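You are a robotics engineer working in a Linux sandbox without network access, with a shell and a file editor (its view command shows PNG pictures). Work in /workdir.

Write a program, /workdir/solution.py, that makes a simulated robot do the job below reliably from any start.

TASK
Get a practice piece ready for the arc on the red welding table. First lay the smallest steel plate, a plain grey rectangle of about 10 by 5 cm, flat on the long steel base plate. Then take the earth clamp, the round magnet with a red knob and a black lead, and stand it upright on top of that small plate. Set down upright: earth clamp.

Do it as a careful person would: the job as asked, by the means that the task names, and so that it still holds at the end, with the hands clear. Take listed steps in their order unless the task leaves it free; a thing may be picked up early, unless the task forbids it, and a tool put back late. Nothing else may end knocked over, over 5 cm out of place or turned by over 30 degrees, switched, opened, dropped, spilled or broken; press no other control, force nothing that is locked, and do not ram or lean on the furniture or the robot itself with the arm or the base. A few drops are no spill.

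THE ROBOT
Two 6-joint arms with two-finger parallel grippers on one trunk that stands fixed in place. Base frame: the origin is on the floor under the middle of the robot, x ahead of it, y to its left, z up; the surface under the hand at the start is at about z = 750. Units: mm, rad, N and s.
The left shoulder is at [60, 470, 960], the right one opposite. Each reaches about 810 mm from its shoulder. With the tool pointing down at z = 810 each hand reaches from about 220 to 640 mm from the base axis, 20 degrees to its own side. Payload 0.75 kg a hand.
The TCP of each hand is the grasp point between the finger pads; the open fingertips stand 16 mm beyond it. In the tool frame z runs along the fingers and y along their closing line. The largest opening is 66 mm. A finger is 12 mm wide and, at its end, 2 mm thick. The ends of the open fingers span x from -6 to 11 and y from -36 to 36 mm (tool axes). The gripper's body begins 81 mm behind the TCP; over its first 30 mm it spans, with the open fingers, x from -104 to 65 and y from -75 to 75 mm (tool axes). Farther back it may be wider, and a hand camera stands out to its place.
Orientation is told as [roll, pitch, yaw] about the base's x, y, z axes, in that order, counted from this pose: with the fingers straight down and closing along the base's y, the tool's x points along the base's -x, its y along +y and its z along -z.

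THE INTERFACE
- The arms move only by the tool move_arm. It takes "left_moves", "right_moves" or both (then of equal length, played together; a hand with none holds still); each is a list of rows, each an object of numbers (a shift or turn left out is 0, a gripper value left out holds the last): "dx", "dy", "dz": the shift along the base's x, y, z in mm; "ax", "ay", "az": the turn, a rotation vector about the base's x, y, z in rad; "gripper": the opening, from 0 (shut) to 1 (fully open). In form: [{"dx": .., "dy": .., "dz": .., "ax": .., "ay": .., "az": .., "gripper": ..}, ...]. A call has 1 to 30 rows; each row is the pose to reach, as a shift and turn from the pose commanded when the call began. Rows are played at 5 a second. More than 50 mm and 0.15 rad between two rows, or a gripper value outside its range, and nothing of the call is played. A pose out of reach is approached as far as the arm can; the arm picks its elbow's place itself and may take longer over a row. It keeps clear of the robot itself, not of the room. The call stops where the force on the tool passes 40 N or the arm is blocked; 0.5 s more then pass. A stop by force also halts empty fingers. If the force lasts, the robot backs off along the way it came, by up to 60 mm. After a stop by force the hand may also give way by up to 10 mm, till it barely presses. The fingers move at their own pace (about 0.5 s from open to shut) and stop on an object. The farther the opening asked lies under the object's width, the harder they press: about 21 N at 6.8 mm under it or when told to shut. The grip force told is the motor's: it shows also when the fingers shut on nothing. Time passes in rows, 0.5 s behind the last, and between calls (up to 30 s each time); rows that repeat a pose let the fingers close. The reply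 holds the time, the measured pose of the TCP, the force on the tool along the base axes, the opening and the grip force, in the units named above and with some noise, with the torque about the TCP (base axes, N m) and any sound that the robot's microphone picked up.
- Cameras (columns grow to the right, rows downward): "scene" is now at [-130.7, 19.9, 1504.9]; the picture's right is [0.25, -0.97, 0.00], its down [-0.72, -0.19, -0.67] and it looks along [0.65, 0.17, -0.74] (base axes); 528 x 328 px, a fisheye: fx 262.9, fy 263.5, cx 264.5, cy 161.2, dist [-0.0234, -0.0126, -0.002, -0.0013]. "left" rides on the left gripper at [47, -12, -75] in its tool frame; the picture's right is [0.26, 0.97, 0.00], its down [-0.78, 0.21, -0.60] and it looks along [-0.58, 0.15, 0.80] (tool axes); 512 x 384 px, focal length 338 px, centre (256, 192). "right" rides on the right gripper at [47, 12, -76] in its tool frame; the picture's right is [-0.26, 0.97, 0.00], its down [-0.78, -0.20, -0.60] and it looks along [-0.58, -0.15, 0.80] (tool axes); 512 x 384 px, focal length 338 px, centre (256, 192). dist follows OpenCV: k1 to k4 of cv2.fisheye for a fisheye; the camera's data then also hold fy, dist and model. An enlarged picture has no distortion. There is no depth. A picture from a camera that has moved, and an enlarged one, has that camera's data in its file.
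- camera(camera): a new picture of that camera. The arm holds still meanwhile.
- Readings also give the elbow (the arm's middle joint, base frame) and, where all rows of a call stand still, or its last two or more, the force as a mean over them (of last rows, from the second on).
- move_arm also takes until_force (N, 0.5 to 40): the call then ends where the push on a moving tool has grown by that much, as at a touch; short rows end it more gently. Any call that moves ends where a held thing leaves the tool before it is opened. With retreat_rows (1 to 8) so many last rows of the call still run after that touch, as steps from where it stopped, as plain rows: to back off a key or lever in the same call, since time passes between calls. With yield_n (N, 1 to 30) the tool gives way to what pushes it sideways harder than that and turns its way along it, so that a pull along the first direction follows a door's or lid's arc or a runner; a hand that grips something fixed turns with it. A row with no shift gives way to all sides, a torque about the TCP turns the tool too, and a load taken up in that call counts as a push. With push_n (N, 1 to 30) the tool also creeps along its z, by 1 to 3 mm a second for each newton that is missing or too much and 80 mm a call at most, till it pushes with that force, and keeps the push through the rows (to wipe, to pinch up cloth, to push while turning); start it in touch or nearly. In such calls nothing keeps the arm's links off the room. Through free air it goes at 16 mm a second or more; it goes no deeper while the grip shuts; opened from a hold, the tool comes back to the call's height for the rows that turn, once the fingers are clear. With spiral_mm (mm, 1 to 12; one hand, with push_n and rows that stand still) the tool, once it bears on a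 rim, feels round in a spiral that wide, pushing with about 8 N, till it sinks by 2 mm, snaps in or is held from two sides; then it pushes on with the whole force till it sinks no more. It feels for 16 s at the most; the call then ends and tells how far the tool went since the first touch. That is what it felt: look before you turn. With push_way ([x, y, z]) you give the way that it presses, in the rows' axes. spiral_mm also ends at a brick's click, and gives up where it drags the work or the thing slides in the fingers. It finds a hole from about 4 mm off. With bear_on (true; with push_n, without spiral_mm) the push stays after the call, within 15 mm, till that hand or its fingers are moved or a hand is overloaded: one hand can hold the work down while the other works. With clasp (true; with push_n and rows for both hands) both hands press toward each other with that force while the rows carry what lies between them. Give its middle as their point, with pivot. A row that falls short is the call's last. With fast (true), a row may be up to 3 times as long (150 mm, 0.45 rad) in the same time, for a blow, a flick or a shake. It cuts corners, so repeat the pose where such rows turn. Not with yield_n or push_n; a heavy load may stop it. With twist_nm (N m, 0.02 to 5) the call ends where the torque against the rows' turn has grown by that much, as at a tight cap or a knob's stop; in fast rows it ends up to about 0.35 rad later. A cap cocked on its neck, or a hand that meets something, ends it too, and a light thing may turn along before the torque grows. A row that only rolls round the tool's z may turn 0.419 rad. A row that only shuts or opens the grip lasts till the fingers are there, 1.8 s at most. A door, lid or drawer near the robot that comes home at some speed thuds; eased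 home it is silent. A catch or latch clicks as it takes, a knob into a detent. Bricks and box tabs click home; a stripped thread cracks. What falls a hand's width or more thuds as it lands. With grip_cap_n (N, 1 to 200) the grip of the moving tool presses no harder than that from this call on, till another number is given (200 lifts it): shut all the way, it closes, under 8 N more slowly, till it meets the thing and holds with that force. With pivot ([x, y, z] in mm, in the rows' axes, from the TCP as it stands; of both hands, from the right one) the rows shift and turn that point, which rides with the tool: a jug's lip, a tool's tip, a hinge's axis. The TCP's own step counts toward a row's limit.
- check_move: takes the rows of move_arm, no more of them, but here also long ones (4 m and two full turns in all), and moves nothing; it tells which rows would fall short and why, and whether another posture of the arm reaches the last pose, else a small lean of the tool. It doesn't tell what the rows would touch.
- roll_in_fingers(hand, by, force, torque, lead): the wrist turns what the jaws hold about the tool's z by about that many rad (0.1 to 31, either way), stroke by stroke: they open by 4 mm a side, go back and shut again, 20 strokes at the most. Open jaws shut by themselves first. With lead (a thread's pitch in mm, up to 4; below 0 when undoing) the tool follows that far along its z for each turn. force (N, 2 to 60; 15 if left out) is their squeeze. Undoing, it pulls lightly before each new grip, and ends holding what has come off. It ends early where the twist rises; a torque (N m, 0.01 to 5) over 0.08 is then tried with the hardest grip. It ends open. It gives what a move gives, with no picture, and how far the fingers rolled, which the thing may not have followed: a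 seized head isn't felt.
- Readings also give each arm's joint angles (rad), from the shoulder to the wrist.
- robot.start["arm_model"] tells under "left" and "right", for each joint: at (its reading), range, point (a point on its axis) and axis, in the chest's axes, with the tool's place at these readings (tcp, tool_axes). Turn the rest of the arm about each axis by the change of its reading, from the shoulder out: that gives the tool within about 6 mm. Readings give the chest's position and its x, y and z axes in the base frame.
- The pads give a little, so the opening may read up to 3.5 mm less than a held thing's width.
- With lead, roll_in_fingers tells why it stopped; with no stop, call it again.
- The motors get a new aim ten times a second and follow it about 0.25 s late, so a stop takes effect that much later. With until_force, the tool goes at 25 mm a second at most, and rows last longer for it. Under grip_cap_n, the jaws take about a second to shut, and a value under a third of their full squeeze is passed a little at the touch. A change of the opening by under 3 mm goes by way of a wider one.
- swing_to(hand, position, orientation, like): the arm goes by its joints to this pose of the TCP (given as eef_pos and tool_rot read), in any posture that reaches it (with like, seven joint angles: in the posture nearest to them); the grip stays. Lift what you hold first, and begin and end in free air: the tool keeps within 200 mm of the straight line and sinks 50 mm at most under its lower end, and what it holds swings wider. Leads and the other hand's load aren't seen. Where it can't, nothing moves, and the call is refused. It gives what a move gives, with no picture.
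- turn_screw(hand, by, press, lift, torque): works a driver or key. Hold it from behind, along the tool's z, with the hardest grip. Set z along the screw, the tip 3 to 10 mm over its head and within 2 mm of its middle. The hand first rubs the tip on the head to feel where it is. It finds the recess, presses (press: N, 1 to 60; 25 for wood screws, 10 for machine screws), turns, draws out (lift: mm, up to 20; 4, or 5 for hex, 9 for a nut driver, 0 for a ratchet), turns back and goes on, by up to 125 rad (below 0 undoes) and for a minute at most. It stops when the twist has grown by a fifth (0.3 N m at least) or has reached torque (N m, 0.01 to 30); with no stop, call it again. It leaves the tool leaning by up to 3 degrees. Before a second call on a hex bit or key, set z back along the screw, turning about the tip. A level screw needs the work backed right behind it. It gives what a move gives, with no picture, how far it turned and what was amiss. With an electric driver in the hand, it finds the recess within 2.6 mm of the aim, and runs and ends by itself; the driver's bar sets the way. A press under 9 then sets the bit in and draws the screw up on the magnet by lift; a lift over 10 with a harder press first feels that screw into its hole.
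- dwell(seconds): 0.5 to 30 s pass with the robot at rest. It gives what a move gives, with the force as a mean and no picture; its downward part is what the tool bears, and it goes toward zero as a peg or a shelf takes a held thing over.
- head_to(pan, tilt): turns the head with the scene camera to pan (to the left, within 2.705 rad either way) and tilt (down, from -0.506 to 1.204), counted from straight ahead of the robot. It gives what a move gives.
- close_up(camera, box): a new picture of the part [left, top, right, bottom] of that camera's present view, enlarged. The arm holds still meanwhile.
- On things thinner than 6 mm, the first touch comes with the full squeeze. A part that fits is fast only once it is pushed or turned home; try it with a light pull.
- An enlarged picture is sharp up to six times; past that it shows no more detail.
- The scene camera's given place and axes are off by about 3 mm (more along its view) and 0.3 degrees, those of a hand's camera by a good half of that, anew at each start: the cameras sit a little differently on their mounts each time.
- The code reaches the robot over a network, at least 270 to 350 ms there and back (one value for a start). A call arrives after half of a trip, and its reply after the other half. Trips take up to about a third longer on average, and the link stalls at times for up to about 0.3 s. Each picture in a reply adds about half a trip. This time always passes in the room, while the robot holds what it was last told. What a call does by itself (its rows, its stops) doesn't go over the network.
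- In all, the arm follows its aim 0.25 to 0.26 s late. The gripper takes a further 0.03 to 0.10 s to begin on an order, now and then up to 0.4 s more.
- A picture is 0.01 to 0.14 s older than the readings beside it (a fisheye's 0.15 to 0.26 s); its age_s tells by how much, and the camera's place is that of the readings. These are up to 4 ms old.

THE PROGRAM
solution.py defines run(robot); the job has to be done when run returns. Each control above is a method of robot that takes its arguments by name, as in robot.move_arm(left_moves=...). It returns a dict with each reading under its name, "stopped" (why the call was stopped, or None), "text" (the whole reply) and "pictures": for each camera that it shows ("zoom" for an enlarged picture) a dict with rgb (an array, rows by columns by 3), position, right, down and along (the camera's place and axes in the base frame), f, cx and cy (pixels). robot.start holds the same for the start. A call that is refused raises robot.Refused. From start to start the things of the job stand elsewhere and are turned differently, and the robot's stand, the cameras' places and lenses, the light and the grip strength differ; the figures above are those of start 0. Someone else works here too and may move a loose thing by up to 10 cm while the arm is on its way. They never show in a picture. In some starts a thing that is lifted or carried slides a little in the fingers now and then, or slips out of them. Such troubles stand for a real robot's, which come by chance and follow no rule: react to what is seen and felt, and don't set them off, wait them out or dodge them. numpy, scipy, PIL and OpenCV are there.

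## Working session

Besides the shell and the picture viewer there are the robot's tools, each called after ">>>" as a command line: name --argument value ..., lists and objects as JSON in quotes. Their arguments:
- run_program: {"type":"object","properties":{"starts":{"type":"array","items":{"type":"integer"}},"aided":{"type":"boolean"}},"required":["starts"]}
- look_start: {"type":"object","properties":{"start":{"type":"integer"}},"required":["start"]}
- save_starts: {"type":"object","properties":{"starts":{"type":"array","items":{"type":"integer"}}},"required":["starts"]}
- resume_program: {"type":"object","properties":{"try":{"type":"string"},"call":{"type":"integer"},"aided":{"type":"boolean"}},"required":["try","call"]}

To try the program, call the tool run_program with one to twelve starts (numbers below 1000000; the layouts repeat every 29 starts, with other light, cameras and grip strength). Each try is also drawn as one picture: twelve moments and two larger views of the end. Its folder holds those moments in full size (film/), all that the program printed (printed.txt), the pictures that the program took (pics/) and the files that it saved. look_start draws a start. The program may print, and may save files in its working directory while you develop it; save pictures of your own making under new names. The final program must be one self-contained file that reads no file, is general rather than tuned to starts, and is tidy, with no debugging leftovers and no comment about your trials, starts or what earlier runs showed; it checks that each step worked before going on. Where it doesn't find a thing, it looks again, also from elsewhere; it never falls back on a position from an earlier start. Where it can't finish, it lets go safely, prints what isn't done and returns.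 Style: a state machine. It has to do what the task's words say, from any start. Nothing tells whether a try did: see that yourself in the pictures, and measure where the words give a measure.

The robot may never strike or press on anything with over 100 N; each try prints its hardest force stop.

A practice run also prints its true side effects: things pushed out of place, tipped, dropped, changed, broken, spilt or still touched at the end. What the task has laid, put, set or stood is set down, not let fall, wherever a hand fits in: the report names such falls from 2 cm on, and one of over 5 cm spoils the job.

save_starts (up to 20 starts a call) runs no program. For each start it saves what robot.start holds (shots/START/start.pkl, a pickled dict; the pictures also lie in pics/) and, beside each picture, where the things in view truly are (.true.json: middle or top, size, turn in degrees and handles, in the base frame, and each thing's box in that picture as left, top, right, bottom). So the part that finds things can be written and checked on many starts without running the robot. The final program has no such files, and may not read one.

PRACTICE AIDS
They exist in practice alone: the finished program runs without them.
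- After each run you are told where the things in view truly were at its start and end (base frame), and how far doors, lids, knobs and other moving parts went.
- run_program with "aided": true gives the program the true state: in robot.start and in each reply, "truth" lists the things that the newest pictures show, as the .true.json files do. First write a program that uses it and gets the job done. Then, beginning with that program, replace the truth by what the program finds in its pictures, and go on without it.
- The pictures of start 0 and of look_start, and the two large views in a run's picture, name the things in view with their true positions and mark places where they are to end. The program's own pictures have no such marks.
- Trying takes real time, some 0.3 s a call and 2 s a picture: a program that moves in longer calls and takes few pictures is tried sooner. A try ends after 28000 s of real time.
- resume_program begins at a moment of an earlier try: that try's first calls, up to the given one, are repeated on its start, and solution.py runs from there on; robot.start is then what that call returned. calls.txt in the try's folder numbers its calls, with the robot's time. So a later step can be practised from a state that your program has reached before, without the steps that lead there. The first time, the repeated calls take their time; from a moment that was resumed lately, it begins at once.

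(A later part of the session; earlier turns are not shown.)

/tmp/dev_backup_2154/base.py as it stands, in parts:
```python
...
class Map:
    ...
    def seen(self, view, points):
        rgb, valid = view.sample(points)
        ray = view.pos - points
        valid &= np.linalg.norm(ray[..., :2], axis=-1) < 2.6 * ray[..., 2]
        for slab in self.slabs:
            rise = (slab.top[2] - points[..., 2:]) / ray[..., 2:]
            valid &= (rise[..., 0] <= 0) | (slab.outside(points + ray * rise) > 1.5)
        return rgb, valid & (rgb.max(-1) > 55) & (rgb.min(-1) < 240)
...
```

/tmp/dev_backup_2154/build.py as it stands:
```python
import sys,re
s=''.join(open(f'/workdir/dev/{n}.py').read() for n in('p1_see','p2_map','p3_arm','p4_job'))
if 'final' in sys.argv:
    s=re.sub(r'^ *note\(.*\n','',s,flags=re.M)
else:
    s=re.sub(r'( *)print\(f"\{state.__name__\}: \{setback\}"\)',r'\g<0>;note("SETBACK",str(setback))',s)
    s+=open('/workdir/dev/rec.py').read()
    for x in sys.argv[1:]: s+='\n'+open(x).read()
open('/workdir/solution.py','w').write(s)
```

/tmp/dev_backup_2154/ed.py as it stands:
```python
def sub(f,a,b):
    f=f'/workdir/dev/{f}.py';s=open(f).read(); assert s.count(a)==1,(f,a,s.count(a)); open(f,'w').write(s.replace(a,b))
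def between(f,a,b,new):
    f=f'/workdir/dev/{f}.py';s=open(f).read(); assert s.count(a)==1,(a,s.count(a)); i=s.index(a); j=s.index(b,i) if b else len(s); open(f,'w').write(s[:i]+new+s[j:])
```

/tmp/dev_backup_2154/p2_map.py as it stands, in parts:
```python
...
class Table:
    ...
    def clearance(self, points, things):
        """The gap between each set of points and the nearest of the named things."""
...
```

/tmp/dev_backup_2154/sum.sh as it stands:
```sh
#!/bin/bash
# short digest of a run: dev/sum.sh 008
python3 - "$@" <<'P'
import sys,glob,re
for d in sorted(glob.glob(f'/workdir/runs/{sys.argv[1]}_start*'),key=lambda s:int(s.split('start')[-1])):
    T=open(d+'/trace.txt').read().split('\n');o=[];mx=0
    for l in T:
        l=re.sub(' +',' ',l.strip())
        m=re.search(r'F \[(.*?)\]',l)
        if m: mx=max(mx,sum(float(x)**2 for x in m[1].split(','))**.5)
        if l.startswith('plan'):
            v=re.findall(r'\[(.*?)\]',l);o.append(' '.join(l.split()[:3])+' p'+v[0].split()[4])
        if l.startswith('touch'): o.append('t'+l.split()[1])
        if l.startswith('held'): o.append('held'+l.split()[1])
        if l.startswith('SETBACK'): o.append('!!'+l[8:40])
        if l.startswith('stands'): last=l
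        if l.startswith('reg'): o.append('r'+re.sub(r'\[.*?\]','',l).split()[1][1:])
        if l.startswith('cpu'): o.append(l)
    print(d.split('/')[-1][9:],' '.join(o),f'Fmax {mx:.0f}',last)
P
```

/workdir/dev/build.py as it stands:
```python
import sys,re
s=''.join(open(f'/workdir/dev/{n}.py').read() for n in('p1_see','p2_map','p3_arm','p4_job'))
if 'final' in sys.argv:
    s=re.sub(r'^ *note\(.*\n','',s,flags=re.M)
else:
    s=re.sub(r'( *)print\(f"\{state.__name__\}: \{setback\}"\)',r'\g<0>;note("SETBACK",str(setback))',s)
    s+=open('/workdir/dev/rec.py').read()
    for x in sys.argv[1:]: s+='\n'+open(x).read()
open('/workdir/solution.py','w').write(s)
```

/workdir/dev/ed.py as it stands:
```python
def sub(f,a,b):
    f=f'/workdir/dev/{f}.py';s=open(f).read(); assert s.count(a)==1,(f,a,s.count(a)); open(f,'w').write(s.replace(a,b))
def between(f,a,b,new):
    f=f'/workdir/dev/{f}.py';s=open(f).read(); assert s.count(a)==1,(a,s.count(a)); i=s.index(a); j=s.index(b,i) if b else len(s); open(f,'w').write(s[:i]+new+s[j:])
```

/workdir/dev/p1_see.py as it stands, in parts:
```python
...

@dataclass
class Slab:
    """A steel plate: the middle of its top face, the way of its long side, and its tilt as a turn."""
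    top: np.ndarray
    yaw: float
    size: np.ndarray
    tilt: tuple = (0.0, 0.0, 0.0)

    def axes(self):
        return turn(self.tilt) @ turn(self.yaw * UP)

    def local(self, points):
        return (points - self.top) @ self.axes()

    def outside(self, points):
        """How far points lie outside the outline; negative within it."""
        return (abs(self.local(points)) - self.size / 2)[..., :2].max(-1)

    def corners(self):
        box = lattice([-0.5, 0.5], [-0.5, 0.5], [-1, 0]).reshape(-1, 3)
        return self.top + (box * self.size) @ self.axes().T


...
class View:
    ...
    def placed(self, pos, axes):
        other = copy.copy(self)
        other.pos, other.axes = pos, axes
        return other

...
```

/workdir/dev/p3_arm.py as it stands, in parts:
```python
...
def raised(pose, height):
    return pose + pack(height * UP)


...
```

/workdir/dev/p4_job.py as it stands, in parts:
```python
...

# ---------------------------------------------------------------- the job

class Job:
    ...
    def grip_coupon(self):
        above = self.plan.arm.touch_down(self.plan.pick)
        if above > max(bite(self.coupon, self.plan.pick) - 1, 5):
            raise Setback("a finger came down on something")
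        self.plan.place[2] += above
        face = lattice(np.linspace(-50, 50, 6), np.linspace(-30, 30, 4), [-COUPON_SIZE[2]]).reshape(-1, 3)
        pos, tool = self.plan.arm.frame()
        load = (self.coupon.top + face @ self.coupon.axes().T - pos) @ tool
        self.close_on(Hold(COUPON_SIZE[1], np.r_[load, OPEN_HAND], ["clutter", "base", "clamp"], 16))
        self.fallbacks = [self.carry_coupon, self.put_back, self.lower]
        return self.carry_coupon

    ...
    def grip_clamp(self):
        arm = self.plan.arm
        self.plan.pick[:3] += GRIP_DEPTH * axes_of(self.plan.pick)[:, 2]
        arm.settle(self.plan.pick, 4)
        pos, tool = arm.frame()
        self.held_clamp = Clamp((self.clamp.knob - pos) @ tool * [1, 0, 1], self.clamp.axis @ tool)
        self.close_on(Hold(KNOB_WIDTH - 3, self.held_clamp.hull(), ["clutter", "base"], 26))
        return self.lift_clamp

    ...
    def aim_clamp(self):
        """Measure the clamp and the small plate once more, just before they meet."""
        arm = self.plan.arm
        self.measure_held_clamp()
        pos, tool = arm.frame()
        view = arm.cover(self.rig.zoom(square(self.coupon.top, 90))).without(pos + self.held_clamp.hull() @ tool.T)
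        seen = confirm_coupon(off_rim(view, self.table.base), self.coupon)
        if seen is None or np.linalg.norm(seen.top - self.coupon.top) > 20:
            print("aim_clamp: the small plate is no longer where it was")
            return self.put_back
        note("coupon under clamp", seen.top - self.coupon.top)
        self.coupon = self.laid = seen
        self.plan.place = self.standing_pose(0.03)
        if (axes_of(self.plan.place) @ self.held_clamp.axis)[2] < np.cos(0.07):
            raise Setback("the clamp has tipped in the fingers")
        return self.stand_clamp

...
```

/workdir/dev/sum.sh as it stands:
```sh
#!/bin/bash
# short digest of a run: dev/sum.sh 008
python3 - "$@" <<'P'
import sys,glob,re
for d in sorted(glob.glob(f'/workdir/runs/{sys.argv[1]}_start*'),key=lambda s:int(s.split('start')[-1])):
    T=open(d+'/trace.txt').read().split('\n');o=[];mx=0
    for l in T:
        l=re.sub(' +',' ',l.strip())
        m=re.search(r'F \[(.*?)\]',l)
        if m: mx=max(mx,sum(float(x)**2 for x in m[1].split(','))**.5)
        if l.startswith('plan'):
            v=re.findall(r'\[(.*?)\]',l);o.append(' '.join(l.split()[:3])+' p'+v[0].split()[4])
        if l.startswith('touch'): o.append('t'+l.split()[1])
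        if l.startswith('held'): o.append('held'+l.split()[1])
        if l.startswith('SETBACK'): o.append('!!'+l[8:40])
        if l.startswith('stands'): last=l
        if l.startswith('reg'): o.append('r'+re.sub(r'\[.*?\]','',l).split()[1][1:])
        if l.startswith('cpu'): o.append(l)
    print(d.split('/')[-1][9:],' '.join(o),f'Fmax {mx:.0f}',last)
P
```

```bash
cd /workdir; for n in 1054 1060; do echo == $n; grep found runs/022_start$n/trace.txt | tr -s ' '; awk '/state lift_clamp/{f=1} f' runs/022_start$n/trace.txt | grep -v "^ *sides\|reg \|spot\|clamp parts\|clamp score\|close_up\|found" | cut -c1-150 | tr -s ' ' | head -22; done; python3 dev/margins.py 022 | cut -c1-120
```

```text
== 1054
 found slab([517.26 -38.85 758. ] 90.2) slab([296.93 170.08 756. ] 174.5) clamp([300.76 -39.96 820.82] [ 0. -0.01 1. ])
 found slab([517.32 -38.84 758. ] 90.1) slab([411.17 134.24 762.3 ] 1.2) clamp([301.63 -40.04 819.31] [ 0. -0.01 1. ])
 found slab([517.28 -38.89 758. ] 90.2) slab([489.05 140.69 764. ] 0.3) clamp([301.73 -40.05 819.16] [ 0. -0.01 1. ])
 found slab([517.29 -38.26 758. ] 90.1) slab([495.05 156.89 764. ] 17.4) clamp([498.45 155.72 808.36] [0.06 0.01 1. ])
 state lift_clamp
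#90 t=147.7 l n=3 [300.06 -40.18 826.55 -0.6 -0.1 -0. ] F [1.7, -2.5, -5.3] w 29.2 
#91 t=149.1 l n=3 [299.93 -38.83 827.22 -0.6 -0.09 0. ] F [2.5, -3.8, -8.2] w 29.2 
#92 t=150.6 l n=3 [299.94 -37.18 829.6 -0.6 -0.08 0.01] F [0.4, 3.3, -11.6] w 29.2 
 state carry_clamp
 path [30.6 30.6 26. 26. 26. 26. 26. 26. 26. 26. 26. 26. 26. 26. 26. 26. 26. 26. 26. 26. ]
#93 t=152.3 l n=4 [300.49 -36.84 837.8 -0.6 -0.08 0.01] F [2.3, -1.4, -12.9] w 29.2 
#94 t=154.6 l n=7 [335.57 27.29 842.87 -0.5 -0.08 0.01] F [10.8, -21.5, -1.5] w 29.2 
#95 t=156.8 l n=7 [381.9 91.93 841.04 -0.4 -0.09 0. ] F [12.3, -19.2, -0.8] w 28.9 
#96 t=159.1 l n=7 [425.4 138.19 845.77 -0.3 -0.12 -0.01] F [-8.3, 6.8, 0.0] w 28.9 
#97 t=161.0 l n=5 [457.85 140.03 839.74 -0.23 -0.11 -0. ] F [-16.9, 13.8, -2.6] w 28.9 
#98 camera left 
 held 0.69 [ 8.34 -0.48 18.75] [-0.14 0. -0.99] [452.99 136.76 773.15]
#99 t=165.1 l n=5 [483.8 138.72 850.32 -0.21 -0.13 -0. ] F [-7.1, 4.7, 0.1] w 28.9 
 state aim_clamp
#100 camera left 
 held 0.69 [ 8.14 -0.59 19.08] [-0.15 0. -0.99] [477.83 138.6 783.56]
 under [0.51 0.51 0.51 0.61 0.61 0.61]
 coupon under clamp [ 6.21 15.22 0. ]
 state stand_clamp
#102 t=170.4 l n=5 [499.9 156.73 848.35 -0.22 -0.14 0. ] F [1.3, -1.9, 3.2] w 28.9 
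#103 t=171.7 l n=2 [501.53 157.35 844.91 -0.22 -0.15 0.01] F [-2.3, 2.4, 1.9] w 28.9 
== 1060
 found slab([ 566.43 -139.79 758. ] 90.0) slab([298.41 114.72 756. ] 76.0) clamp([ 348.63 -140.02 825.59] [ 0.04 -0.01 1. ])
 found slab([ 566.39 -139.67 758. ] 90.1) slab([538.52 -57.25 764. ] -0.3) clamp([ 348.45 -139.98 825.81] [ 0.04 -0.01 1. ])
 found slab([ 566.56 -139.56 758. ] 90.1) slab([538.55 -56.65 764. ] 0.5) clamp([ 381.51 -107.51 825.35] [ 0.13 -0.01 0.99])
 found slab([ 566.75 -139.8 758. ] 89.9) slab([538.69 -56.96 764. ] 0.9) clamp([543.05 -58.85 805.66] [ 0.01 -0.02 1. ])
 state lift_clamp
#64 t=105.6 r n=3 [ 348.66 -143.08 823.28 0.19 -0.39 -0.01] F [-0.2, -0.6, -11.0] w 28.4 
#65 t=107.1 r n=3 [ 348.46 -144.64 829.33 0.19 -0.38 -0.01] F [2.8, 1.3, -12.5] w 28.4 
 state carry_clamp
 path [30.33 30.33 26. 26. 26. 26. 26. 26. 26. 26. 26. 26. 26. 26. 26. ]
#66 t=108.7 r n=4 [ 348.53 -144.38 840.69 0.19 -0.38 -0.01] F [2.7, -0.6, -13.9] w 28.4 
#67 t=110.8 r n=6 [404.34 -97.08 843.32 0.34 -0.4 0.01] F [-9.4, -11.2, 0.8] w 0.0 
 SETBACK what was held has slipped
 state recover
 state let_go
#68 t=112.8 r n=4 [404.82 -96.79 843.11 0.34 -0.4 0.01] F [-5.4, -6.2, 2.0] w 66.1 
#69 t=115.0 r n=7 [ 375.49 -110.24 912.66 0.33 -0.38 -0. ] F [8.4, 9.4, -4.3] w 66.1 
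 state survey
#70 t=118.5 r n=13 [ 333.61 -468.05 1013.03 -0. -0.02 0.02] F [1.1, 1.3, -7.6] w 66.1 
 under [0.73 0.73 0.73 0.74 0.74 0.74]
 state choose
 stands [-153.14 -51.6 -0. ] 778.74 7.32
 state reach_clamp
 plan 8.03 right [ 381.51 -107.51 825.35 0.2 -0.4 0. ] [538.55 -56.65 811. 0.58 -0.4 0. ]
#74 t=124.4 r n=13 [ 380.44 -111.55 922.53 0.2 -0. -0.01] F [-11.1, -12.7, -2.0] w 66.1 
#75 t=126.5 r n=6 [ 333.87 -120.12 867.01 0.2 -0.38 -0.02] F [8.0, 13.2, -3.8] w 66.1 
#76 camera right 
-clamp shift           26 med -1.37 -8.86@022_1054 -6.34@022_1062 -5.76@022_1052 -4.77@022_1058 -4.03@022_1059
-coupon shift          26 med -0.57 -1.34@022_1060 -1.24@022_1061 -1.09@022_1054 -0.91@022_1055 -0.75@022_1059
-touch grip_coupon     13 med 0.08 -2.83@022_1052 -2.44@022_1053 -1.88@022_1061 -1.07@022_1058 -0.56@022_1059
-touch lay_coupon      12 med -0.64 -2.9@022_1062 -2.39@022_1060 -1.59@022_1058 -1.52@022_1056 -1.23@022_1061
-touch stand_clamp     12 med -1.14 -3.14@022_1053 -2.3@022_1051 -2.25@022_1052 -1.67@022_1055 -1.39@022_1062
-w clamp               224 med -28.4 -29.7@022_1055 -29.4@022_1056 -29.2@022_1054 -29.0@022_1051 -28.8@022_1060
base min               12 med 0.58 0.55@022_1052 0.56@022_1059 0.56@022_1061 0.57@022_1054 0.57@022_1057
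base top3              26 med 0.68 0.6@022_1060 0.62@022_1054 0.63@022_1052 0.66@022_1053 0.67@022_1058
clamp reach_clamp      26 med 0.63 0.54@022_1062 0.55@022_1060 0.58@022_1059 0.58@022_1052 0.59@022_1057
clamp survey           38 med 0.68 0.59@022_1060 0.62@022_1062 0.63@022_1059 0.64@022_1057 0.66@022_1052
confirm aim_clamp      12 med 0.61 0.56@022_1059 0.58@022_1058 0.59@022_1056 0.59@022_1062 0.6@022_1052
confirm reach_coupon   26 med 0.73 0.55@022_1054 0.58@022_1060 0.64@022_1055 0.66@022_1056 0.67@022_1061
confirm survey         25 med 0.71 0.6@022_1054 0.62@022_1060 0.65@022_1055 0.66@022_1056 0.67@022_1057
coupon1 mean           12 med 0.78 0.72@022_1061 0.77@022_1060 0.77@022_1055 0.77@022_1062 0.78@022_1059
coupon1 min            12 med 0.7 0.65@022_1052 0.66@022_1055 0.67@022_1060 0.67@022_1061 0.68@022_1058
coupon2 mean           1 med 0.7 0.7@022_1054
coupon2 min            1 med 0.48 0.48@022_1054
held                   24 med 0.61 0.56@022_1058 0.58@022_1057 0.58@022_1059 0.58@022_1060 0.6@022_1062
reg aim_clamp          12 med 0.56 0.36@022_1059 0.38@022_1053 0.51@022_1056 0.51@022_1060 0.55@022_1055
reg carry_clamp        12 med 0.54 0.33@022_1059 0.39@022_1053 0.48@022_1051 0.48@022_1056 0.5@022_1062
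reg carry_coupon       12 med 0.4 0.0@022_1060 0.18@022_1055 0.25@022_1061 0.27@022_1053 0.36@022_1056
reg reach_clamp        26 med 0.65 0.47@022_1060 0.59@022_1058 0.59@022_1062 0.6@022_1061 0.61@022_1055
reg reach_coupon       38 med 0.67 0.41@022_1060 0.49@022_1055 0.52@022_1061 0.56@022_1057 0.6@022_1053
touch grip_coupon      13 med -0.08 -3.66@022_1055 -2.53@022_1054 -2.12@022_1056 -1.36@022_1051 -0.57@022_1057
touch lay_coupon       12 med 0.79 -1.62@022_1055 -1.41@022_1057 -0.12@022_1051 0.37@022_1053 0.44@022_1054
touch stand_clamp      12 med 1.31 -1.46@022_1060 -1.44@022_1054 0.38@022_1061 0.85@022_1057 0.94@022_1059
w clamp                224 med 28.4 27.6@022_1058 27.9@022_1059 28.0@022_1052 28.1@022_1061 28.2@022_1053
```

```bash
cd /workdir; cat > /tmp/e.py <<'E'
exec(open('/workdir/dev/ed.py').read())
between('p4_job','@dataclass\nclass Hold','# ---------------------------------------------------------------- the job','''@dataclass
class Hold:
    """What is in the hand: its width, its outline in the tool frame, and how it must be carried."""
    width: float
    load: np.ndarray
    obstacles: list
    lifts: tuple     # the least height over its place: near the base plate, and away from it


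def carrying_path(table, start, goal, hold):
    """Poses from over start to over goal, low yet clear; sideways early, to keep the magnet off bare steel."""
    stretch = max(np.linalg.norm((goal - start)[:2]) / 13, abs(goal[3] - start[3]) / 0.12)
    path = start + np.minimum(np.linspace(0, [1, 1.4, 1, 1, 1, 1], int(stretch) + 2), 1) * (goal - start)
    path[:, 2] = goal[2] + np.interp(table.base.outside(path[:, :3]), [30, 80], hold.lifts)
    extras = np.arange(0, 100, 3.0)
    clear = table.clearance(placed(hold.load, raised(path[:, None], extras[:, None])), hold.obstacles) > 8
    path[:, 2] += ndimage.maximum_filter1d(extras[clear.argmax(-1)], 3)
    path[:2, 2] = np.maximum(path[:2, 2], start[2] + 12)
    return path


''')
sub('p4_job','["clutter", "base", "clamp"], 16))','["clutter", "base", "clamp"], (16, 16)))')
sub('p4_job','["clutter", "base"], 26))','["clutter", "base"], (38, 26)))')
sub('p4_job','np.linalg.norm(seen.top - self.coupon.top) > 20','np.linalg.norm(seen.top - self.coupon.top) > 30')
E
python3 /tmp/e.py; python3 dev/build.py; awk '/state lift_clamp/{f++} f==2' runs/022_start1060/trace.txt | grep -v "^ *sides\|reg \|spot\|clamp parts\|clamp score\|close_up\|found" | cut -c1-150 | tr -s ' ' | head -18
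```

```text
 state lift_clamp
#82 t=137.6 r n=3 [ 380.79 -107.88 824.35 0.2 -0.39 -0.01] F [0.6, 0.7, -10.7] w 28.8 
#83 t=139.0 r n=3 [ 379.88 -109.64 827.39 0.2 -0.38 -0.02] F [-0.4, -0.3, -12.7] w 28.8 
#84 t=140.5 r n=3 [ 379.89 -109.68 835.13 0.2 -0.38 -0.02] F [1.6, 1.4, -12.8] w 28.8 
 state carry_clamp
 path [36.13 36.13 29. 29. 29. 26. 26. 26. 26. 26. 26. 26. ]
#85 t=142.1 r n=4 [ 380.69 -108.64 846.57 0.2 -0.38 -0.02] F [-0.1, 0.3, -12.6] w 28.8 
#86 t=144.4 r n=7 [446.85 -67.41 842.78 0.41 -0.39 0.02] F [-12.0, -13.1, -1.8] w 28.8 
#87 t=146.4 r n=6 [506.09 -56.98 835.01 0.58 -0.4 0. ] F [-16.2, -14.4, -1.0] w 28.8 
#88 camera right 
 held 0.62 [-0.33 -0.74 -1.53] [-0.5 -0.01 -0.86] [499.58 -58.23 789.59]
#89 t=150.0 r n=4 [527.39 -55.86 828.13 0.59 -0.52 -0.01] F [2.7, 3.7, 3.1] w 28.8 
 state aim_clamp
#90 camera right 
 held 0.58 [ 0.2 -0.8 -2.02] [-0.5 -0.02 -0.86] [526.65 -56.02 782.75]
 under [0.63 0.63 0.63 0.63 0.63 0.64]
 coupon under clamp [0.19 0.13 0. ]
 state stand_clamp
```

>>> run_program --starts '[1054,1060,1048,1042,1063,1064,1065,1066,1067,1068,1069,1070]'

```text
start 1054: the program ran to its end; ended at 162 s after 103 calls; force stops 0; side effects: none; picture: runs/023_start1054/film.png
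truly, at the start (base frame, mm): steel coupon middle [296.0, 169.0, 753.0], turned 174.0 degrees; steel base plate middle [517.0, -41.0, 754.0], turned -90.0 degrees; magnetic earth clamp middle [309.0, -41.0, 808.0], turned -90.0 degrees; gas nozzle middle [473.0, 271.0, 762.0], turned -40.0 degrees; sanding block middle [301.0, -50.0, 765.0], turned -90.0 degrees; thin test plate middle [552.0, -148.0, 769.0], turned -95.0 degrees; thick test plate middle [548.0, -153.0, 762.0], turned -87.0 degrees; welded test plate middle [568.0, -155.0, 774.0], turned -52.0 degrees; torch trigger middle [646.0, 301.0, 766.0], slid to -0.0 (shut 0.0, open 5.0); welding torch middle [626.0, 290.0, 765.0], turned -40.0 degrees
truly, at the end (base frame, mm): steel coupon middle [490.0, 137.0, 761.0], turned -179.0 degrees; steel base plate middle [517.0, -41.0, 754.0], turned -90.0 degrees; magnetic earth clamp middle [504.0, 139.0, 792.0], turned -70.0 degrees; gas nozzle middle [473.0, 271.0, 762.0], turned -40.0 degrees; torch trigger middle [646.0, 301.0, 766.0], slid to -0.0 (shut 0.0, open 5.0); welding torch middle [626.0, 290.0, 765.0], turned -40.0 degrees; tacked steel tee middle [700.0, -500.0, 778.0], turned -90.0 degrees
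truly, parts that move: torch trigger slides from 0 (shut) to 5 (open) mm: -0 at the start, -0 to -0 on the way, -0 at the end
Done.

start 1060: the program ran to its end; ended at 146 s after 91 calls; force stops 0; side effects: none; picture: runs/023_start1060/film.png
truly, at the start (base frame, mm): steel coupon middle [298.0, 113.0, 753.0], turned 76.0 degrees; steel base plate middle [567.0, -141.0, 754.0], turned -90.0 degrees; magnetic earth clamp middle [359.0, -141.0, 808.0], turned -90.0 degrees; gas nozzle middle [523.0, 171.0, 762.0], turned -40.0 degrees; thin test plate middle [602.0, -248.0, 769.0], turned -95.0 degrees; thick test plate middle [598.0, -253.0, 762.0], turned -87.0 degrees; welded test plate middle [618.0, -255.0, 774.0], turned -52.0 degrees; sanding block middle [351.0, -150.0, 765.0], turned -90.0 degrees; torch trigger middle [696.0, 201.0, 766.0], slid to -0.0 (shut 0.0, open 5.0); welding torch middle [676.0, 190.0, 765.0], turned -40.0 degrees; tacked steel tee middle [750.0, -600.0, 778.0], turned -90.0 degrees
truly, at the end (base frame, mm): steel coupon middle [541.0, -58.0, 761.0], turned 0.0 degrees; steel base plate middle [567.0, -141.0, 754.0], turned -90.0 degrees; magnetic earth clamp middle [551.0, -53.0, 793.0], turned -69.0 degrees; sanding block middle [351.0, -150.0, 765.0], turned -90.0 degrees; thick test plate middle [598.0, -253.0, 762.0], turned -87.0 degrees; thin test plate middle [602.0, -248.0, 769.0], turned -95.0 degrees; welded test plate middle [618.0, -255.0, 774.0], turned -52.0 degrees; gas nozzle middle [523.0, 171.0, 762.0], turned -40.0 degrees
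truly, parts that move: torch trigger slides from 0 (shut) to 5 (open) mm: -0 at the start, -0 to -0 on the way, -0 at the end
Done.

start 1048: the program ran to its end; ended at 148 s after 91 calls; force stops 0; side effects: none; picture: runs/023_start1048/film.png
truly, at the start (base frame, mm): steel coupon middle [399.0, 148.0, 753.0], turned 178.0 degrees; steel base plate middle [567.0, -41.0, 754.0], turned -90.0 degrees; magnetic earth clamp middle [359.0, -41.0, 808.0], turned -90.0 degrees; sanding block middle [351.0, -50.0, 765.0], turned -90.0 degrees; thin test plate middle [602.0, -148.0, 769.0], turned -95.0 degrees; thick test plate middle [598.0, -153.0, 762.0], turned -87.0 degrees; welded test plate middle [618.0, -155.0, 774.0], turned -52.0 degrees; gas nozzle middle [523.0, 271.0, 762.0], turned -40.0 degrees; torch trigger middle [696.0, 301.0, 766.0], slid to -0.0 (shut 0.0, open 5.0); welding torch middle [676.0, 290.0, 765.0], turned -40.0 degrees
truly, at the end (base frame, mm): steel coupon middle [542.0, 135.0, 761.0], turned -180.0 degrees; steel base plate middle [567.0, -41.0, 754.0], turned -90.0 degrees; magnetic earth clamp middle [552.0, 142.0, 793.0], turned -68.0 degrees; gas nozzle middle [523.0, 271.0, 762.0], turned -40.0 degrees
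truly, parts that move: torch trigger slides from 0 (shut) to 5 (open) mm: -0 at the start, -0 to -0 on the way, -0 at the end
Done.

start 1042: the program ran to its end; ended at 143 s after 92 calls; force stops 0; side effects: none; picture: runs/023_start1042/film.png
truly, at the start (base frame, mm): steel coupon middle [327.0, 194.0, 753.0], turned 165.0 degrees; steel base plate middle [567.0, -41.0, 754.0], turned -90.0 degrees; magnetic earth clamp middle [359.0, -41.0, 808.0], turned -90.0 degrees; gas nozzle middle [523.0, 271.0, 762.0], turned -40.0 degrees; sanding block middle [351.0, -50.0, 765.0], turned -90.0 degrees; thin test plate middle [602.0, -148.0, 769.0], turned -95.0 degrees; thick test plate middle [598.0, -153.0, 762.0], turned -87.0 degrees; welded test plate middle [618.0, -155.0, 774.0], turned -52.0 degrees; torch trigger middle [696.0, 301.0, 766.0], slid to -0.0 (shut 0.0, open 5.0); welding torch middle [676.0, 290.0, 765.0], turned -40.0 degrees
truly, at the end (base frame, mm): steel coupon middle [537.0, 138.0, 761.0], turned -180.0 degrees; steel base plate middle [567.0, -41.0, 754.0], turned -90.0 degrees; magnetic earth clamp middle [548.0, 141.0, 792.0], turned -70.0 degrees; gas nozzle middle [523.0, 271.0, 762.0], turned -40.0 degrees
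truly, parts that move: torch trigger slides from 0 (shut) to 5 (open) mm: -0 at the start, -0 to -0 on the way, -0 at the end
Done.

start 1063: the program ran to its end; ended at 154 s after 94 calls; force stops 0; side effects: none; picture: runs/023_start1063/film.png
truly, at the start (base frame, mm): steel coupon middle [353.0, 155.0, 753.0], turned 175.0 degrees; steel base plate middle [517.0, 59.0, 754.0], turned -90.0 degrees; magnetic earth clamp middle [309.0, 59.0, 808.0], turned -90.0 degrees; sanding block middle [301.0, 50.0, 765.0], turned -90.0 degrees; thin test plate middle [552.0, -48.0, 769.0], turned -95.0 degrees; thick test plate middle [548.0, -53.0, 762.0], turned -87.0 degrees; welded test plate middle [568.0, -55.0, 774.0], turned -52.0 degrees; gas nozzle middle [473.0, 371.0, 762.0], turned -40.0 degrees; torch trigger middle [646.0, 401.0, 766.0], slid to -0.0 (shut 0.0, open 5.0)
truly, at the end (base frame, mm): steel coupon middle [492.0, 136.0, 761.0], turned -179.0 degrees; steel base plate middle [517.0, 59.0, 754.0], turned -90.0 degrees; magnetic earth clamp middle [505.0, 141.0, 792.0], turned -69.0 degrees; gas nozzle middle [473.0, 371.0, 762.0], turned -40.0 degrees; welding torch middle [626.0, 390.0, 765.0], turned -40.0 degrees
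truly, parts that move: torch trigger slides from 0 (shut) to 5 (open) mm: -0 at the start, -0 to -0 on the way, -0 at the end
Done.

start 1064: the program ran to its end; ended at 141 s after 88 calls; force stops 0; side effects: none; picture: runs/023_start1064/film.png
truly, at the start (base frame, mm): steel coupon middle [364.0, 253.0, 753.0], turned -88.0 degrees; steel base plate middle [517.0, 59.0, 754.0], turned -90.0 degrees; magnetic earth clamp middle [309.0, 59.0, 808.0], turned -90.0 degrees; sanding block middle [301.0, 50.0, 765.0], turned -90.0 degrees; gas nozzle middle [473.0, 371.0, 762.0], turned -40.0 degrees; thin test plate middle [552.0, -48.0, 769.0], turned -95.0 degrees; thick test plate middle [548.0, -53.0, 762.0], turned -87.0 degrees; welded test plate middle [568.0, -55.0, 774.0], turned -52.0 degrees; torch trigger middle [646.0, 401.0, 766.0], slid to -0.0 (shut 0.0, open 5.0); welding torch middle [626.0, 390.0, 765.0], turned -40.0 degrees
truly, at the end (base frame, mm): steel coupon middle [489.0, 136.0, 761.0], turned -1.0 degrees; steel base plate middle [517.0, 59.0, 754.0], turned -90.0 degrees; magnetic earth clamp middle [503.0, 139.0, 792.0], turned -69.0 degrees; gas nozzle middle [473.0, 371.0, 762.0], turned -40.0 degrees; welding torch middle [626.0, 390.0, 765.0], turned -40.0 degrees
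truly, parts that move: torch trigger slides from 0 (shut) to 5 (open) mm: -0 at the start, -0 to -0 on the way, -0 at the end
Done.

start 1065: the program ran to its end; ended at 137 s after 86 calls; force stops 0; side effects: none; picture: runs/023_start1065/film.png
truly, at the start (base frame, mm): steel coupon middle [285.0, 175.0, 753.0], turned -147.0 degrees; steel base plate middle [467.0, 9.0, 754.0], turned -90.0 degrees; magnetic earth clamp middle [259.0, 9.0, 808.0], turned -90.0 degrees; sanding block middle [251.0, 0.0, 765.0], turned -90.0 degrees; gas nozzle middle [423.0, 321.0, 762.0], turned -40.0 degrees; thin test plate middle [502.0, -98.0, 769.0], turned -95.0 degrees; thick test plate middle [498.0, -103.0, 762.0], turned -87.0 degrees; torch trigger middle [596.0, 351.0, 766.0], slid to -0.0 (shut 0.0, open 5.0); welded test plate middle [518.0, -105.0, 774.0], turned -52.0 degrees; welding torch middle [576.0, 340.0, 765.0], turned -40.0 degrees
truly, at the end (base frame, mm): steel coupon middle [440.0, 84.0, 761.0], turned -180.0 degrees; steel base plate middle [467.0, 9.0, 754.0], turned -90.0 degrees; magnetic earth clamp middle [452.0, 90.0, 792.0], turned -69.0 degrees; gas nozzle middle [423.0, 321.0, 762.0], turned -40.0 degrees; welding torch middle [576.0, 340.0, 765.0], turned -40.0 degrees; tacked steel tee middle [650.0, -450.0, 778.0], turned -90.0 degrees
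truly, parts that move: torch trigger slides from 0 (shut) to 5 (open) mm: -0 at the start, -0 to -0 on the way, -0 at the end
Done.

start 1066: the program ran to its end; ended at 152 s after 96 calls; force stops 0; side effects: none; picture: runs/023_start1066/film.png
truly, at the start (base frame, mm): steel coupon middle [335.0, 175.0, 753.0], turned -108.0 degrees; steel base plate middle [567.0, 9.0, 754.0], turned -90.0 degrees; magnetic earth clamp middle [359.0, 9.0, 808.0], turned -90.0 degrees; sanding block middle [351.0, 0.0, 765.0], turned -90.0 degrees; gas nozzle middle [523.0, 321.0, 762.0], turned -40.0 degrees; thin test plate middle [602.0, -98.0, 769.0], turned -95.0 degrees; thick test plate middle [598.0, -103.0, 762.0], turned -87.0 degrees; welded test plate middle [618.0, -105.0, 774.0], turned -52.0 degrees; torch trigger middle [696.0, 351.0, 766.0], slid to -0.0 (shut 0.0, open 5.0); welding torch middle [676.0, 340.0, 765.0], turned -40.0 degrees
truly, at the end (base frame, mm): steel coupon middle [538.0, 187.0, 761.0], turned -180.0 degrees; steel base plate middle [567.0, 9.0, 754.0], turned -90.0 degrees; magnetic earth clamp middle [550.0, 193.0, 792.0], turned -69.0 degrees; gas nozzle middle [523.0, 321.0, 762.0], turned -40.0 degrees
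truly, parts that move: torch trigger slides from 0 (shut) to 5 (open) mm: -0 at the start, -0 to -0 on the way, -0 at the end
Done.

start 1067: the program ran to its end; ended at 153 s after 92 calls; force stops 0; side effects: none; picture: runs/023_start1067/film.png
truly, at the start (base frame, mm): steel coupon middle [292.0, 155.0, 753.0], turned 84.0 degrees; steel base plate middle [517.0, 9.0, 754.0], turned -90.0 degrees; magnetic earth clamp middle [309.0, 9.0, 808.0], turned -90.0 degrees; sanding block middle [301.0, 0.0, 765.0], turned -90.0 degrees; gas nozzle middle [473.0, 321.0, 762.0], turned -40.0 degrees; thin test plate middle [552.0, -98.0, 769.0], turned -95.0 degrees; thick test plate middle [548.0, -103.0, 762.0], turned -87.0 degrees; welded test plate middle [568.0, -105.0, 774.0], turned -52.0 degrees; torch trigger middle [646.0, 351.0, 766.0], slid to -0.0 (shut 0.0, open 5.0); welding torch middle [626.0, 340.0, 765.0], turned -40.0 degrees
truly, at the end (base frame, mm): steel coupon middle [487.0, 187.0, 761.0], turned 180.0 degrees; steel base plate middle [517.0, 9.0, 754.0], turned -90.0 degrees; magnetic earth clamp middle [499.0, 193.0, 792.0], turned -69.0 degrees; gas nozzle middle [473.0, 321.0, 762.0], turned -40.0 degrees; torch trigger middle [646.0, 351.0, 766.0], slid to -0.0 (shut 0.0, open 5.0); welding torch middle [626.0, 340.0, 765.0], turned -40.0 degrees; tacked steel tee middle [700.0, -450.0, 778.0], turned -90.0 degrees
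truly, parts that move: torch trigger slides from 0 (shut) to 5 (open) mm: -0 at the start, -0 to -0 on the way, -0 at the end
Done.

start 1068: the program ran to its end; ended at 145 s after 89 calls; force stops 0; side effects: none; picture: runs/023_start1068/film.png
truly, at the start (base frame, mm): steel coupon middle [288.0, 203.0, 753.0], turned -72.0 degrees; steel base plate middle [517.0, 9.0, 754.0], turned -90.0 degrees; magnetic earth clamp middle [309.0, 9.0, 808.0], turned -90.0 degrees; sanding block middle [301.0, 0.0, 765.0], turned -90.0 degrees; gas nozzle middle [473.0, 321.0, 762.0], turned -40.0 degrees; thin test plate middle [552.0, -98.0, 769.0], turned -95.0 degrees; thick test plate middle [548.0, -103.0, 762.0], turned -87.0 degrees; welded test plate middle [568.0, -105.0, 774.0], turned -52.0 degrees; torch trigger middle [646.0, 351.0, 766.0], slid to -0.0 (shut 0.0, open 5.0); welding torch middle [626.0, 340.0, 765.0], turned -40.0 degrees
truly, at the end (base frame, mm): steel coupon middle [487.0, 187.0, 761.0], turned 0.0 degrees; steel base plate middle [517.0, 9.0, 754.0], turned -90.0 degrees; magnetic earth clamp middle [498.0, 191.0, 792.0], turned -69.0 degrees; gas nozzle middle [473.0, 321.0, 762.0], turned -40.0 degrees; torch trigger middle [646.0, 351.0, 766.0], slid to -0.0 (shut 0.0, open 5.0); welding torch middle [626.0, 340.0, 765.0], turned -40.0 degrees; tacked steel tee middle [700.0, -450.0, 778.0], turned -90.0 degrees
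truly, parts that move: torch trigger slides from 0 (shut) to 5 (open) mm: -0 at the start, -0 to -0 on the way, -0 at the end
Done.

start 1069: the program ran to its end; ended at 148 s after 94 calls; force stops 0; side effects: none; picture: runs/023_start1069/film.png
truly, at the start (base frame, mm): steel coupon middle [337.0, 186.0, 753.0], turned -91.0 degrees; steel base plate middle [517.0, 59.0, 754.0], turned -90.0 degrees; magnetic earth clamp middle [309.0, 59.0, 808.0], turned -90.0 degrees; gas nozzle middle [473.0, 371.0, 762.0], turned -40.0 degrees; sanding block middle [301.0, 50.0, 765.0], turned -90.0 degrees; torch trigger middle [646.0, 401.0, 766.0], slid to -0.0 (shut 0.0, open 5.0); thin test plate middle [552.0, -48.0, 769.0], turned -95.0 degrees; thick test plate middle [548.0, -53.0, 762.0], turned -87.0 degrees; welding torch middle [626.0, 390.0, 765.0], turned -40.0 degrees; welded test plate middle [568.0, -55.0, 774.0], turned -52.0 degrees
truly, at the end (base frame, mm): steel coupon middle [481.0, 136.0, 761.0], turned -1.0 degrees; steel base plate middle [517.0, 59.0, 754.0], turned -90.0 degrees; magnetic earth clamp middle [495.0, 141.0, 792.0], turned -68.0 degrees; gas nozzle middle [473.0, 371.0, 762.0], turned -40.0 degrees; welding torch middle [626.0, 390.0, 765.0], turned -40.0 degrees
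truly, parts that move: torch trigger slides from 0 (shut) to 5 (open) mm: -0 at the start, -0 to -0 on the way, -0 at the end
Done.

start 1070: the program ran to its end; ended at 138 s after 86 calls; force stops 0; side effects: none; picture: runs/023_start1070/film.png
truly, at the start (base frame, mm): steel coupon middle [256.0, 223.0, 753.0], turned 169.0 degrees; steel base plate middle [517.0, 9.0, 754.0], turned -90.0 degrees; magnetic earth clamp middle [309.0, 9.0, 808.0], turned -90.0 degrees; gas nozzle middle [473.0, 321.0, 762.0], turned -40.0 degrees; thin test plate middle [552.0, -98.0, 769.0], turned -95.0 degrees; thick test plate middle [548.0, -103.0, 762.0], turned -87.0 degrees; sanding block middle [301.0, 0.0, 765.0], turned -90.0 degrees; welded test plate middle [568.0, -105.0, 774.0], turned -52.0 degrees; torch trigger middle [646.0, 351.0, 766.0], slid to -0.0 (shut 0.0, open 5.0); welding torch middle [626.0, 340.0, 765.0], turned -40.0 degrees
truly, at the end (base frame, mm): steel coupon middle [489.0, 186.0, 761.0], turned -179.0 degrees; steel base plate middle [517.0, 9.0, 754.0], turned -90.0 degrees; magnetic earth clamp middle [502.0, 191.0, 792.0], turned -70.0 degrees; gas nozzle middle [473.0, 321.0, 762.0], turned -40.0 degrees; torch trigger middle [646.0, 351.0, 766.0], slid to -0.0 (shut 0.0, open 5.0); welding torch middle [626.0, 340.0, 765.0], turned -40.0 degrees
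truly, parts that move: torch trigger slides from 0 (shut) to 5 (open) mm: -0 at the start, -0 to -0 on the way, -0 at the end
Done.
```

```bash
cd /workdir && dev/sum.sh 023 2>&1 | head -80; python3 dev/margins.py 023 2>&1 | head -40
```

```text
1042 plan 18.7 left p-0.1 r.75 r.73 r.7 t-2.11 r.53 t1.31 plan 5.21 left p-0.3 r.69 r.65 r.66 held0.54 r.63 held0.56 t-2.11 cpu 14.29 Fmax 33 stands [-0.24 -3.24 0. ] 764.02 2.05
1048 plan 19.58 left p-0.1 r.76 r.62 r.65 t-2.35 r.63 t0.09 plan 5.36 left p-0.3 r.7 r.65 r.59 held0.54 r.57 held0.54 t-2.3 cpu 14.41 Fmax 31 stands [-1.54 1.51 0. ] 757.92 1.95
1054 plan 8.75 left p0. r.76 r.68 r.66 t-2.26 r.36 t0.6 plan 2.72 left p-0.1 r.66 r.65 r.59 held0.57 r.58 held0.61 t-0.25 cpu 14.35 Fmax 27 stands [ 0.38 -3.04 0. ] 762.72 3.87
1060 plan 33.97 right p-0.4 r.67 r.39 r.57 t0.05 r. t2.93 plan 8.14 right p-0.5 r.49 r.47 r.45 held0.56 r.45 held0.57 t-1.75 cpu 12.82 Fmax 28 stands [-1.14 0.46 0. ] 758.15 1.84
1063 plan 9.18 left p0. r.74 r.71 r.75 t-0.58 r.67 t-0.61 plan 0.33 left p0. r.67 r.65 r.57 held0.58 r.63 held0.55 t2.14 cpu 14.83 Fmax 28 stands [ 0.06 -0.61 0. ] 760.65 3.85
1064 plan 5.82 left p0. r.64 r.59 r.73 t-2.27 r.44 t0.53 plan 0.33 left p0. r.62 r.61 r.53 held0.58 r.59 held0.58 t0.56 cpu 14.49 Fmax 27 stands [-0.29 -1.26 0. ] 763.4 3.35
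1065 plan 5.46 left p0. r.78 r.62 r.62 t0.98 r.59 t-0.72 plan 0.32 left p0. r.71 r.65 r.55 held0.62 r.56 held0.6 t3.44 cpu 14.15 Fmax 27 stands [-0.01 1.36 0. ] 769.13 0.71
1066 plan 9.39 left p0. r.69 r.57 r.63 t-0.94 r.35 t0.17 plan 1.75 left p-0.1 r.57 r.58 r.43 held0.62 r.42 held0.62 t0.05 cpu 14.39 Fmax 28 stands [-1.46 0.78 0. ] 761.92 4.64
1067 plan 6.95 left p0. r.65 r.62 r.64 t-1.35 r.3 t-1.14 plan 0. left p0. r.58 r.62 r.57 held0.61 r.58 held0.6 t1.55 cpu 14.66 Fmax 26 stands [-1.09 0.54 0. ] 767.41 3.81
1068 plan 6.48 left p0. r.73 r.57 r.63 t2.15 r.41 t0.21 plan 0. left p0. r.56 r.62 r.61 held0.54 r.61 held0.54 t2.23 cpu 14.66 Fmax 26 stands [-1.2 -0.8 0. ] 767.71 3.49
1069 plan 6.84 left p0. r.75 r.61 r.51 t-1.35 r.44 t-0.86 plan 0.19 left p0. r.69 r.62 r.58 held0.63 r.48 held0.6 t2.16 cpu 14.76 Fmax 29 stands [ 0.29 -0.69 0. ] 764.83 3.41
1070 plan 5.98 left p0. r.74 r.75 r.68 t-0.94 r.59 t0.81 plan 0. left p0. r.69 r.64 r.6 held0.58 r.59 held0.58 t0.38 cpu 14.2 Fmax 25 stands [-1.01 0.16 -0. ] 764.2 3.54
-clamp shift           24 med -1.02 -5.75@023_1054 -3.92@023_1067 -3.2@023_1066 -3.07@023_1065 -2.61@023_1063
-coupon shift          24 med -0.56 -1.14@023_1066 -1.12@023_1060 -1.01@023_1064 -0.98@023_1063 -0.81@023_1048
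-touch grip_coupon     12 med 1.35 -2.15@023_1068 -0.98@023_1065 -0.05@023_1060 0.58@023_1063 0.94@023_1066
-touch lay_coupon      12 med -0.17 -2.93@023_1060 -1.31@023_1042 -0.81@023_1070 -0.6@023_1054 -0.53@023_1064
-touch stand_clamp     12 med -0.38 -3.44@023_1065 -2.23@023_1068 -2.16@023_1069 -2.14@023_1063 -1.55@023_1067
-w clamp               232 med -28.5 -29.3@023_1048 -29.1@023_1067 -28.7@023_1042 -28.6@023_1069 -28.6@023_1070
base min               12 med 0.57 0.55@023_1048 0.55@023_1054 0.55@023_1066 0.56@023_1042 0.56@023_1064
base top3              24 med 0.71 0.61@023_1060 0.61@023_1066 0.62@023_1054 0.64@023_1048 0.67@023_1065
clamp reach_clamp      24 med 0.63 0.53@023_1048 0.53@023_1042 0.58@023_1066 0.58@023_1068 0.59@023_1054
clamp survey           36 med 0.67 0.6@023_1060 0.64@023_1066 0.65@023_1070 0.65@023_1064 0.65@023_1067
confirm aim_clamp      12 med 0.6 0.54@023_1042 0.55@023_1066 0.57@023_1068 0.58@023_1067 0.59@023_1054
confirm reach_coupon   24 med 0.72 0.55@023_1066 0.56@023_1060 0.62@023_1064 0.66@023_1069 0.68@023_1054
confirm survey         24 med 0.71 0.59@023_1060 0.66@023_1048 0.67@023_1063 0.68@023_1042 0.68@023_1054
coupon1 mean           12 med 0.79 0.76@023_1066 0.77@023_1060 0.78@023_1070 0.78@023_1048 0.78@023_1042
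coupon1 min            12 med 0.72 0.64@023_1066 0.67@023_1060 0.67@023_1065 0.68@023_1068 0.69@023_1042
held                   24 med 0.58 0.54@023_1042 0.54@023_1048 0.54@023_1068 0.55@023_1063 0.56@023_1060
reg aim_clamp          12 med 0.58 0.42@023_1066 0.45@023_1060 0.48@023_1069 0.56@023_1065 0.57@023_1048
reg carry_clamp        12 med 0.58 0.43@023_1066 0.45@023_1060 0.53@023_1064 0.55@023_1065 0.57@023_1063
reg carry_coupon       12 med 0.44 0.0@023_1060 0.3@023_1067 0.35@023_1066 0.36@023_1054 0.41@023_1068
reg reach_clamp        24 med 0.65 0.47@023_1060 0.56@023_1068 0.57@023_1066 0.58@023_1067 0.61@023_1064
reg reach_coupon       36 med 0.67 0.39@023_1060 0.51@023_1069 0.57@023_1066 0.57@023_1068 0.59@023_1064
touch grip_coupon      12 med -0.94 -2.35@023_1048 -2.27@023_1064 -2.26@023_1054 -2.11@023_1042 -1.35@023_1067
touch lay_coupon       12 med 0.21 -1.14@023_1067 -0.86@023_1069 -0.72@023_1065 -0.61@023_1063 0.09@023_1048
touch stand_clamp      12 med 0.56 -2.3@023_1048 -2.11@023_1042 -1.75@023_1060 -0.25@023_1054 0.05@023_1066
w clamp                232 med 28.5 28.1@023_1054 28.1@023_1066 28.2@023_1065 28.3@023_1060 28.4@023_1063
```

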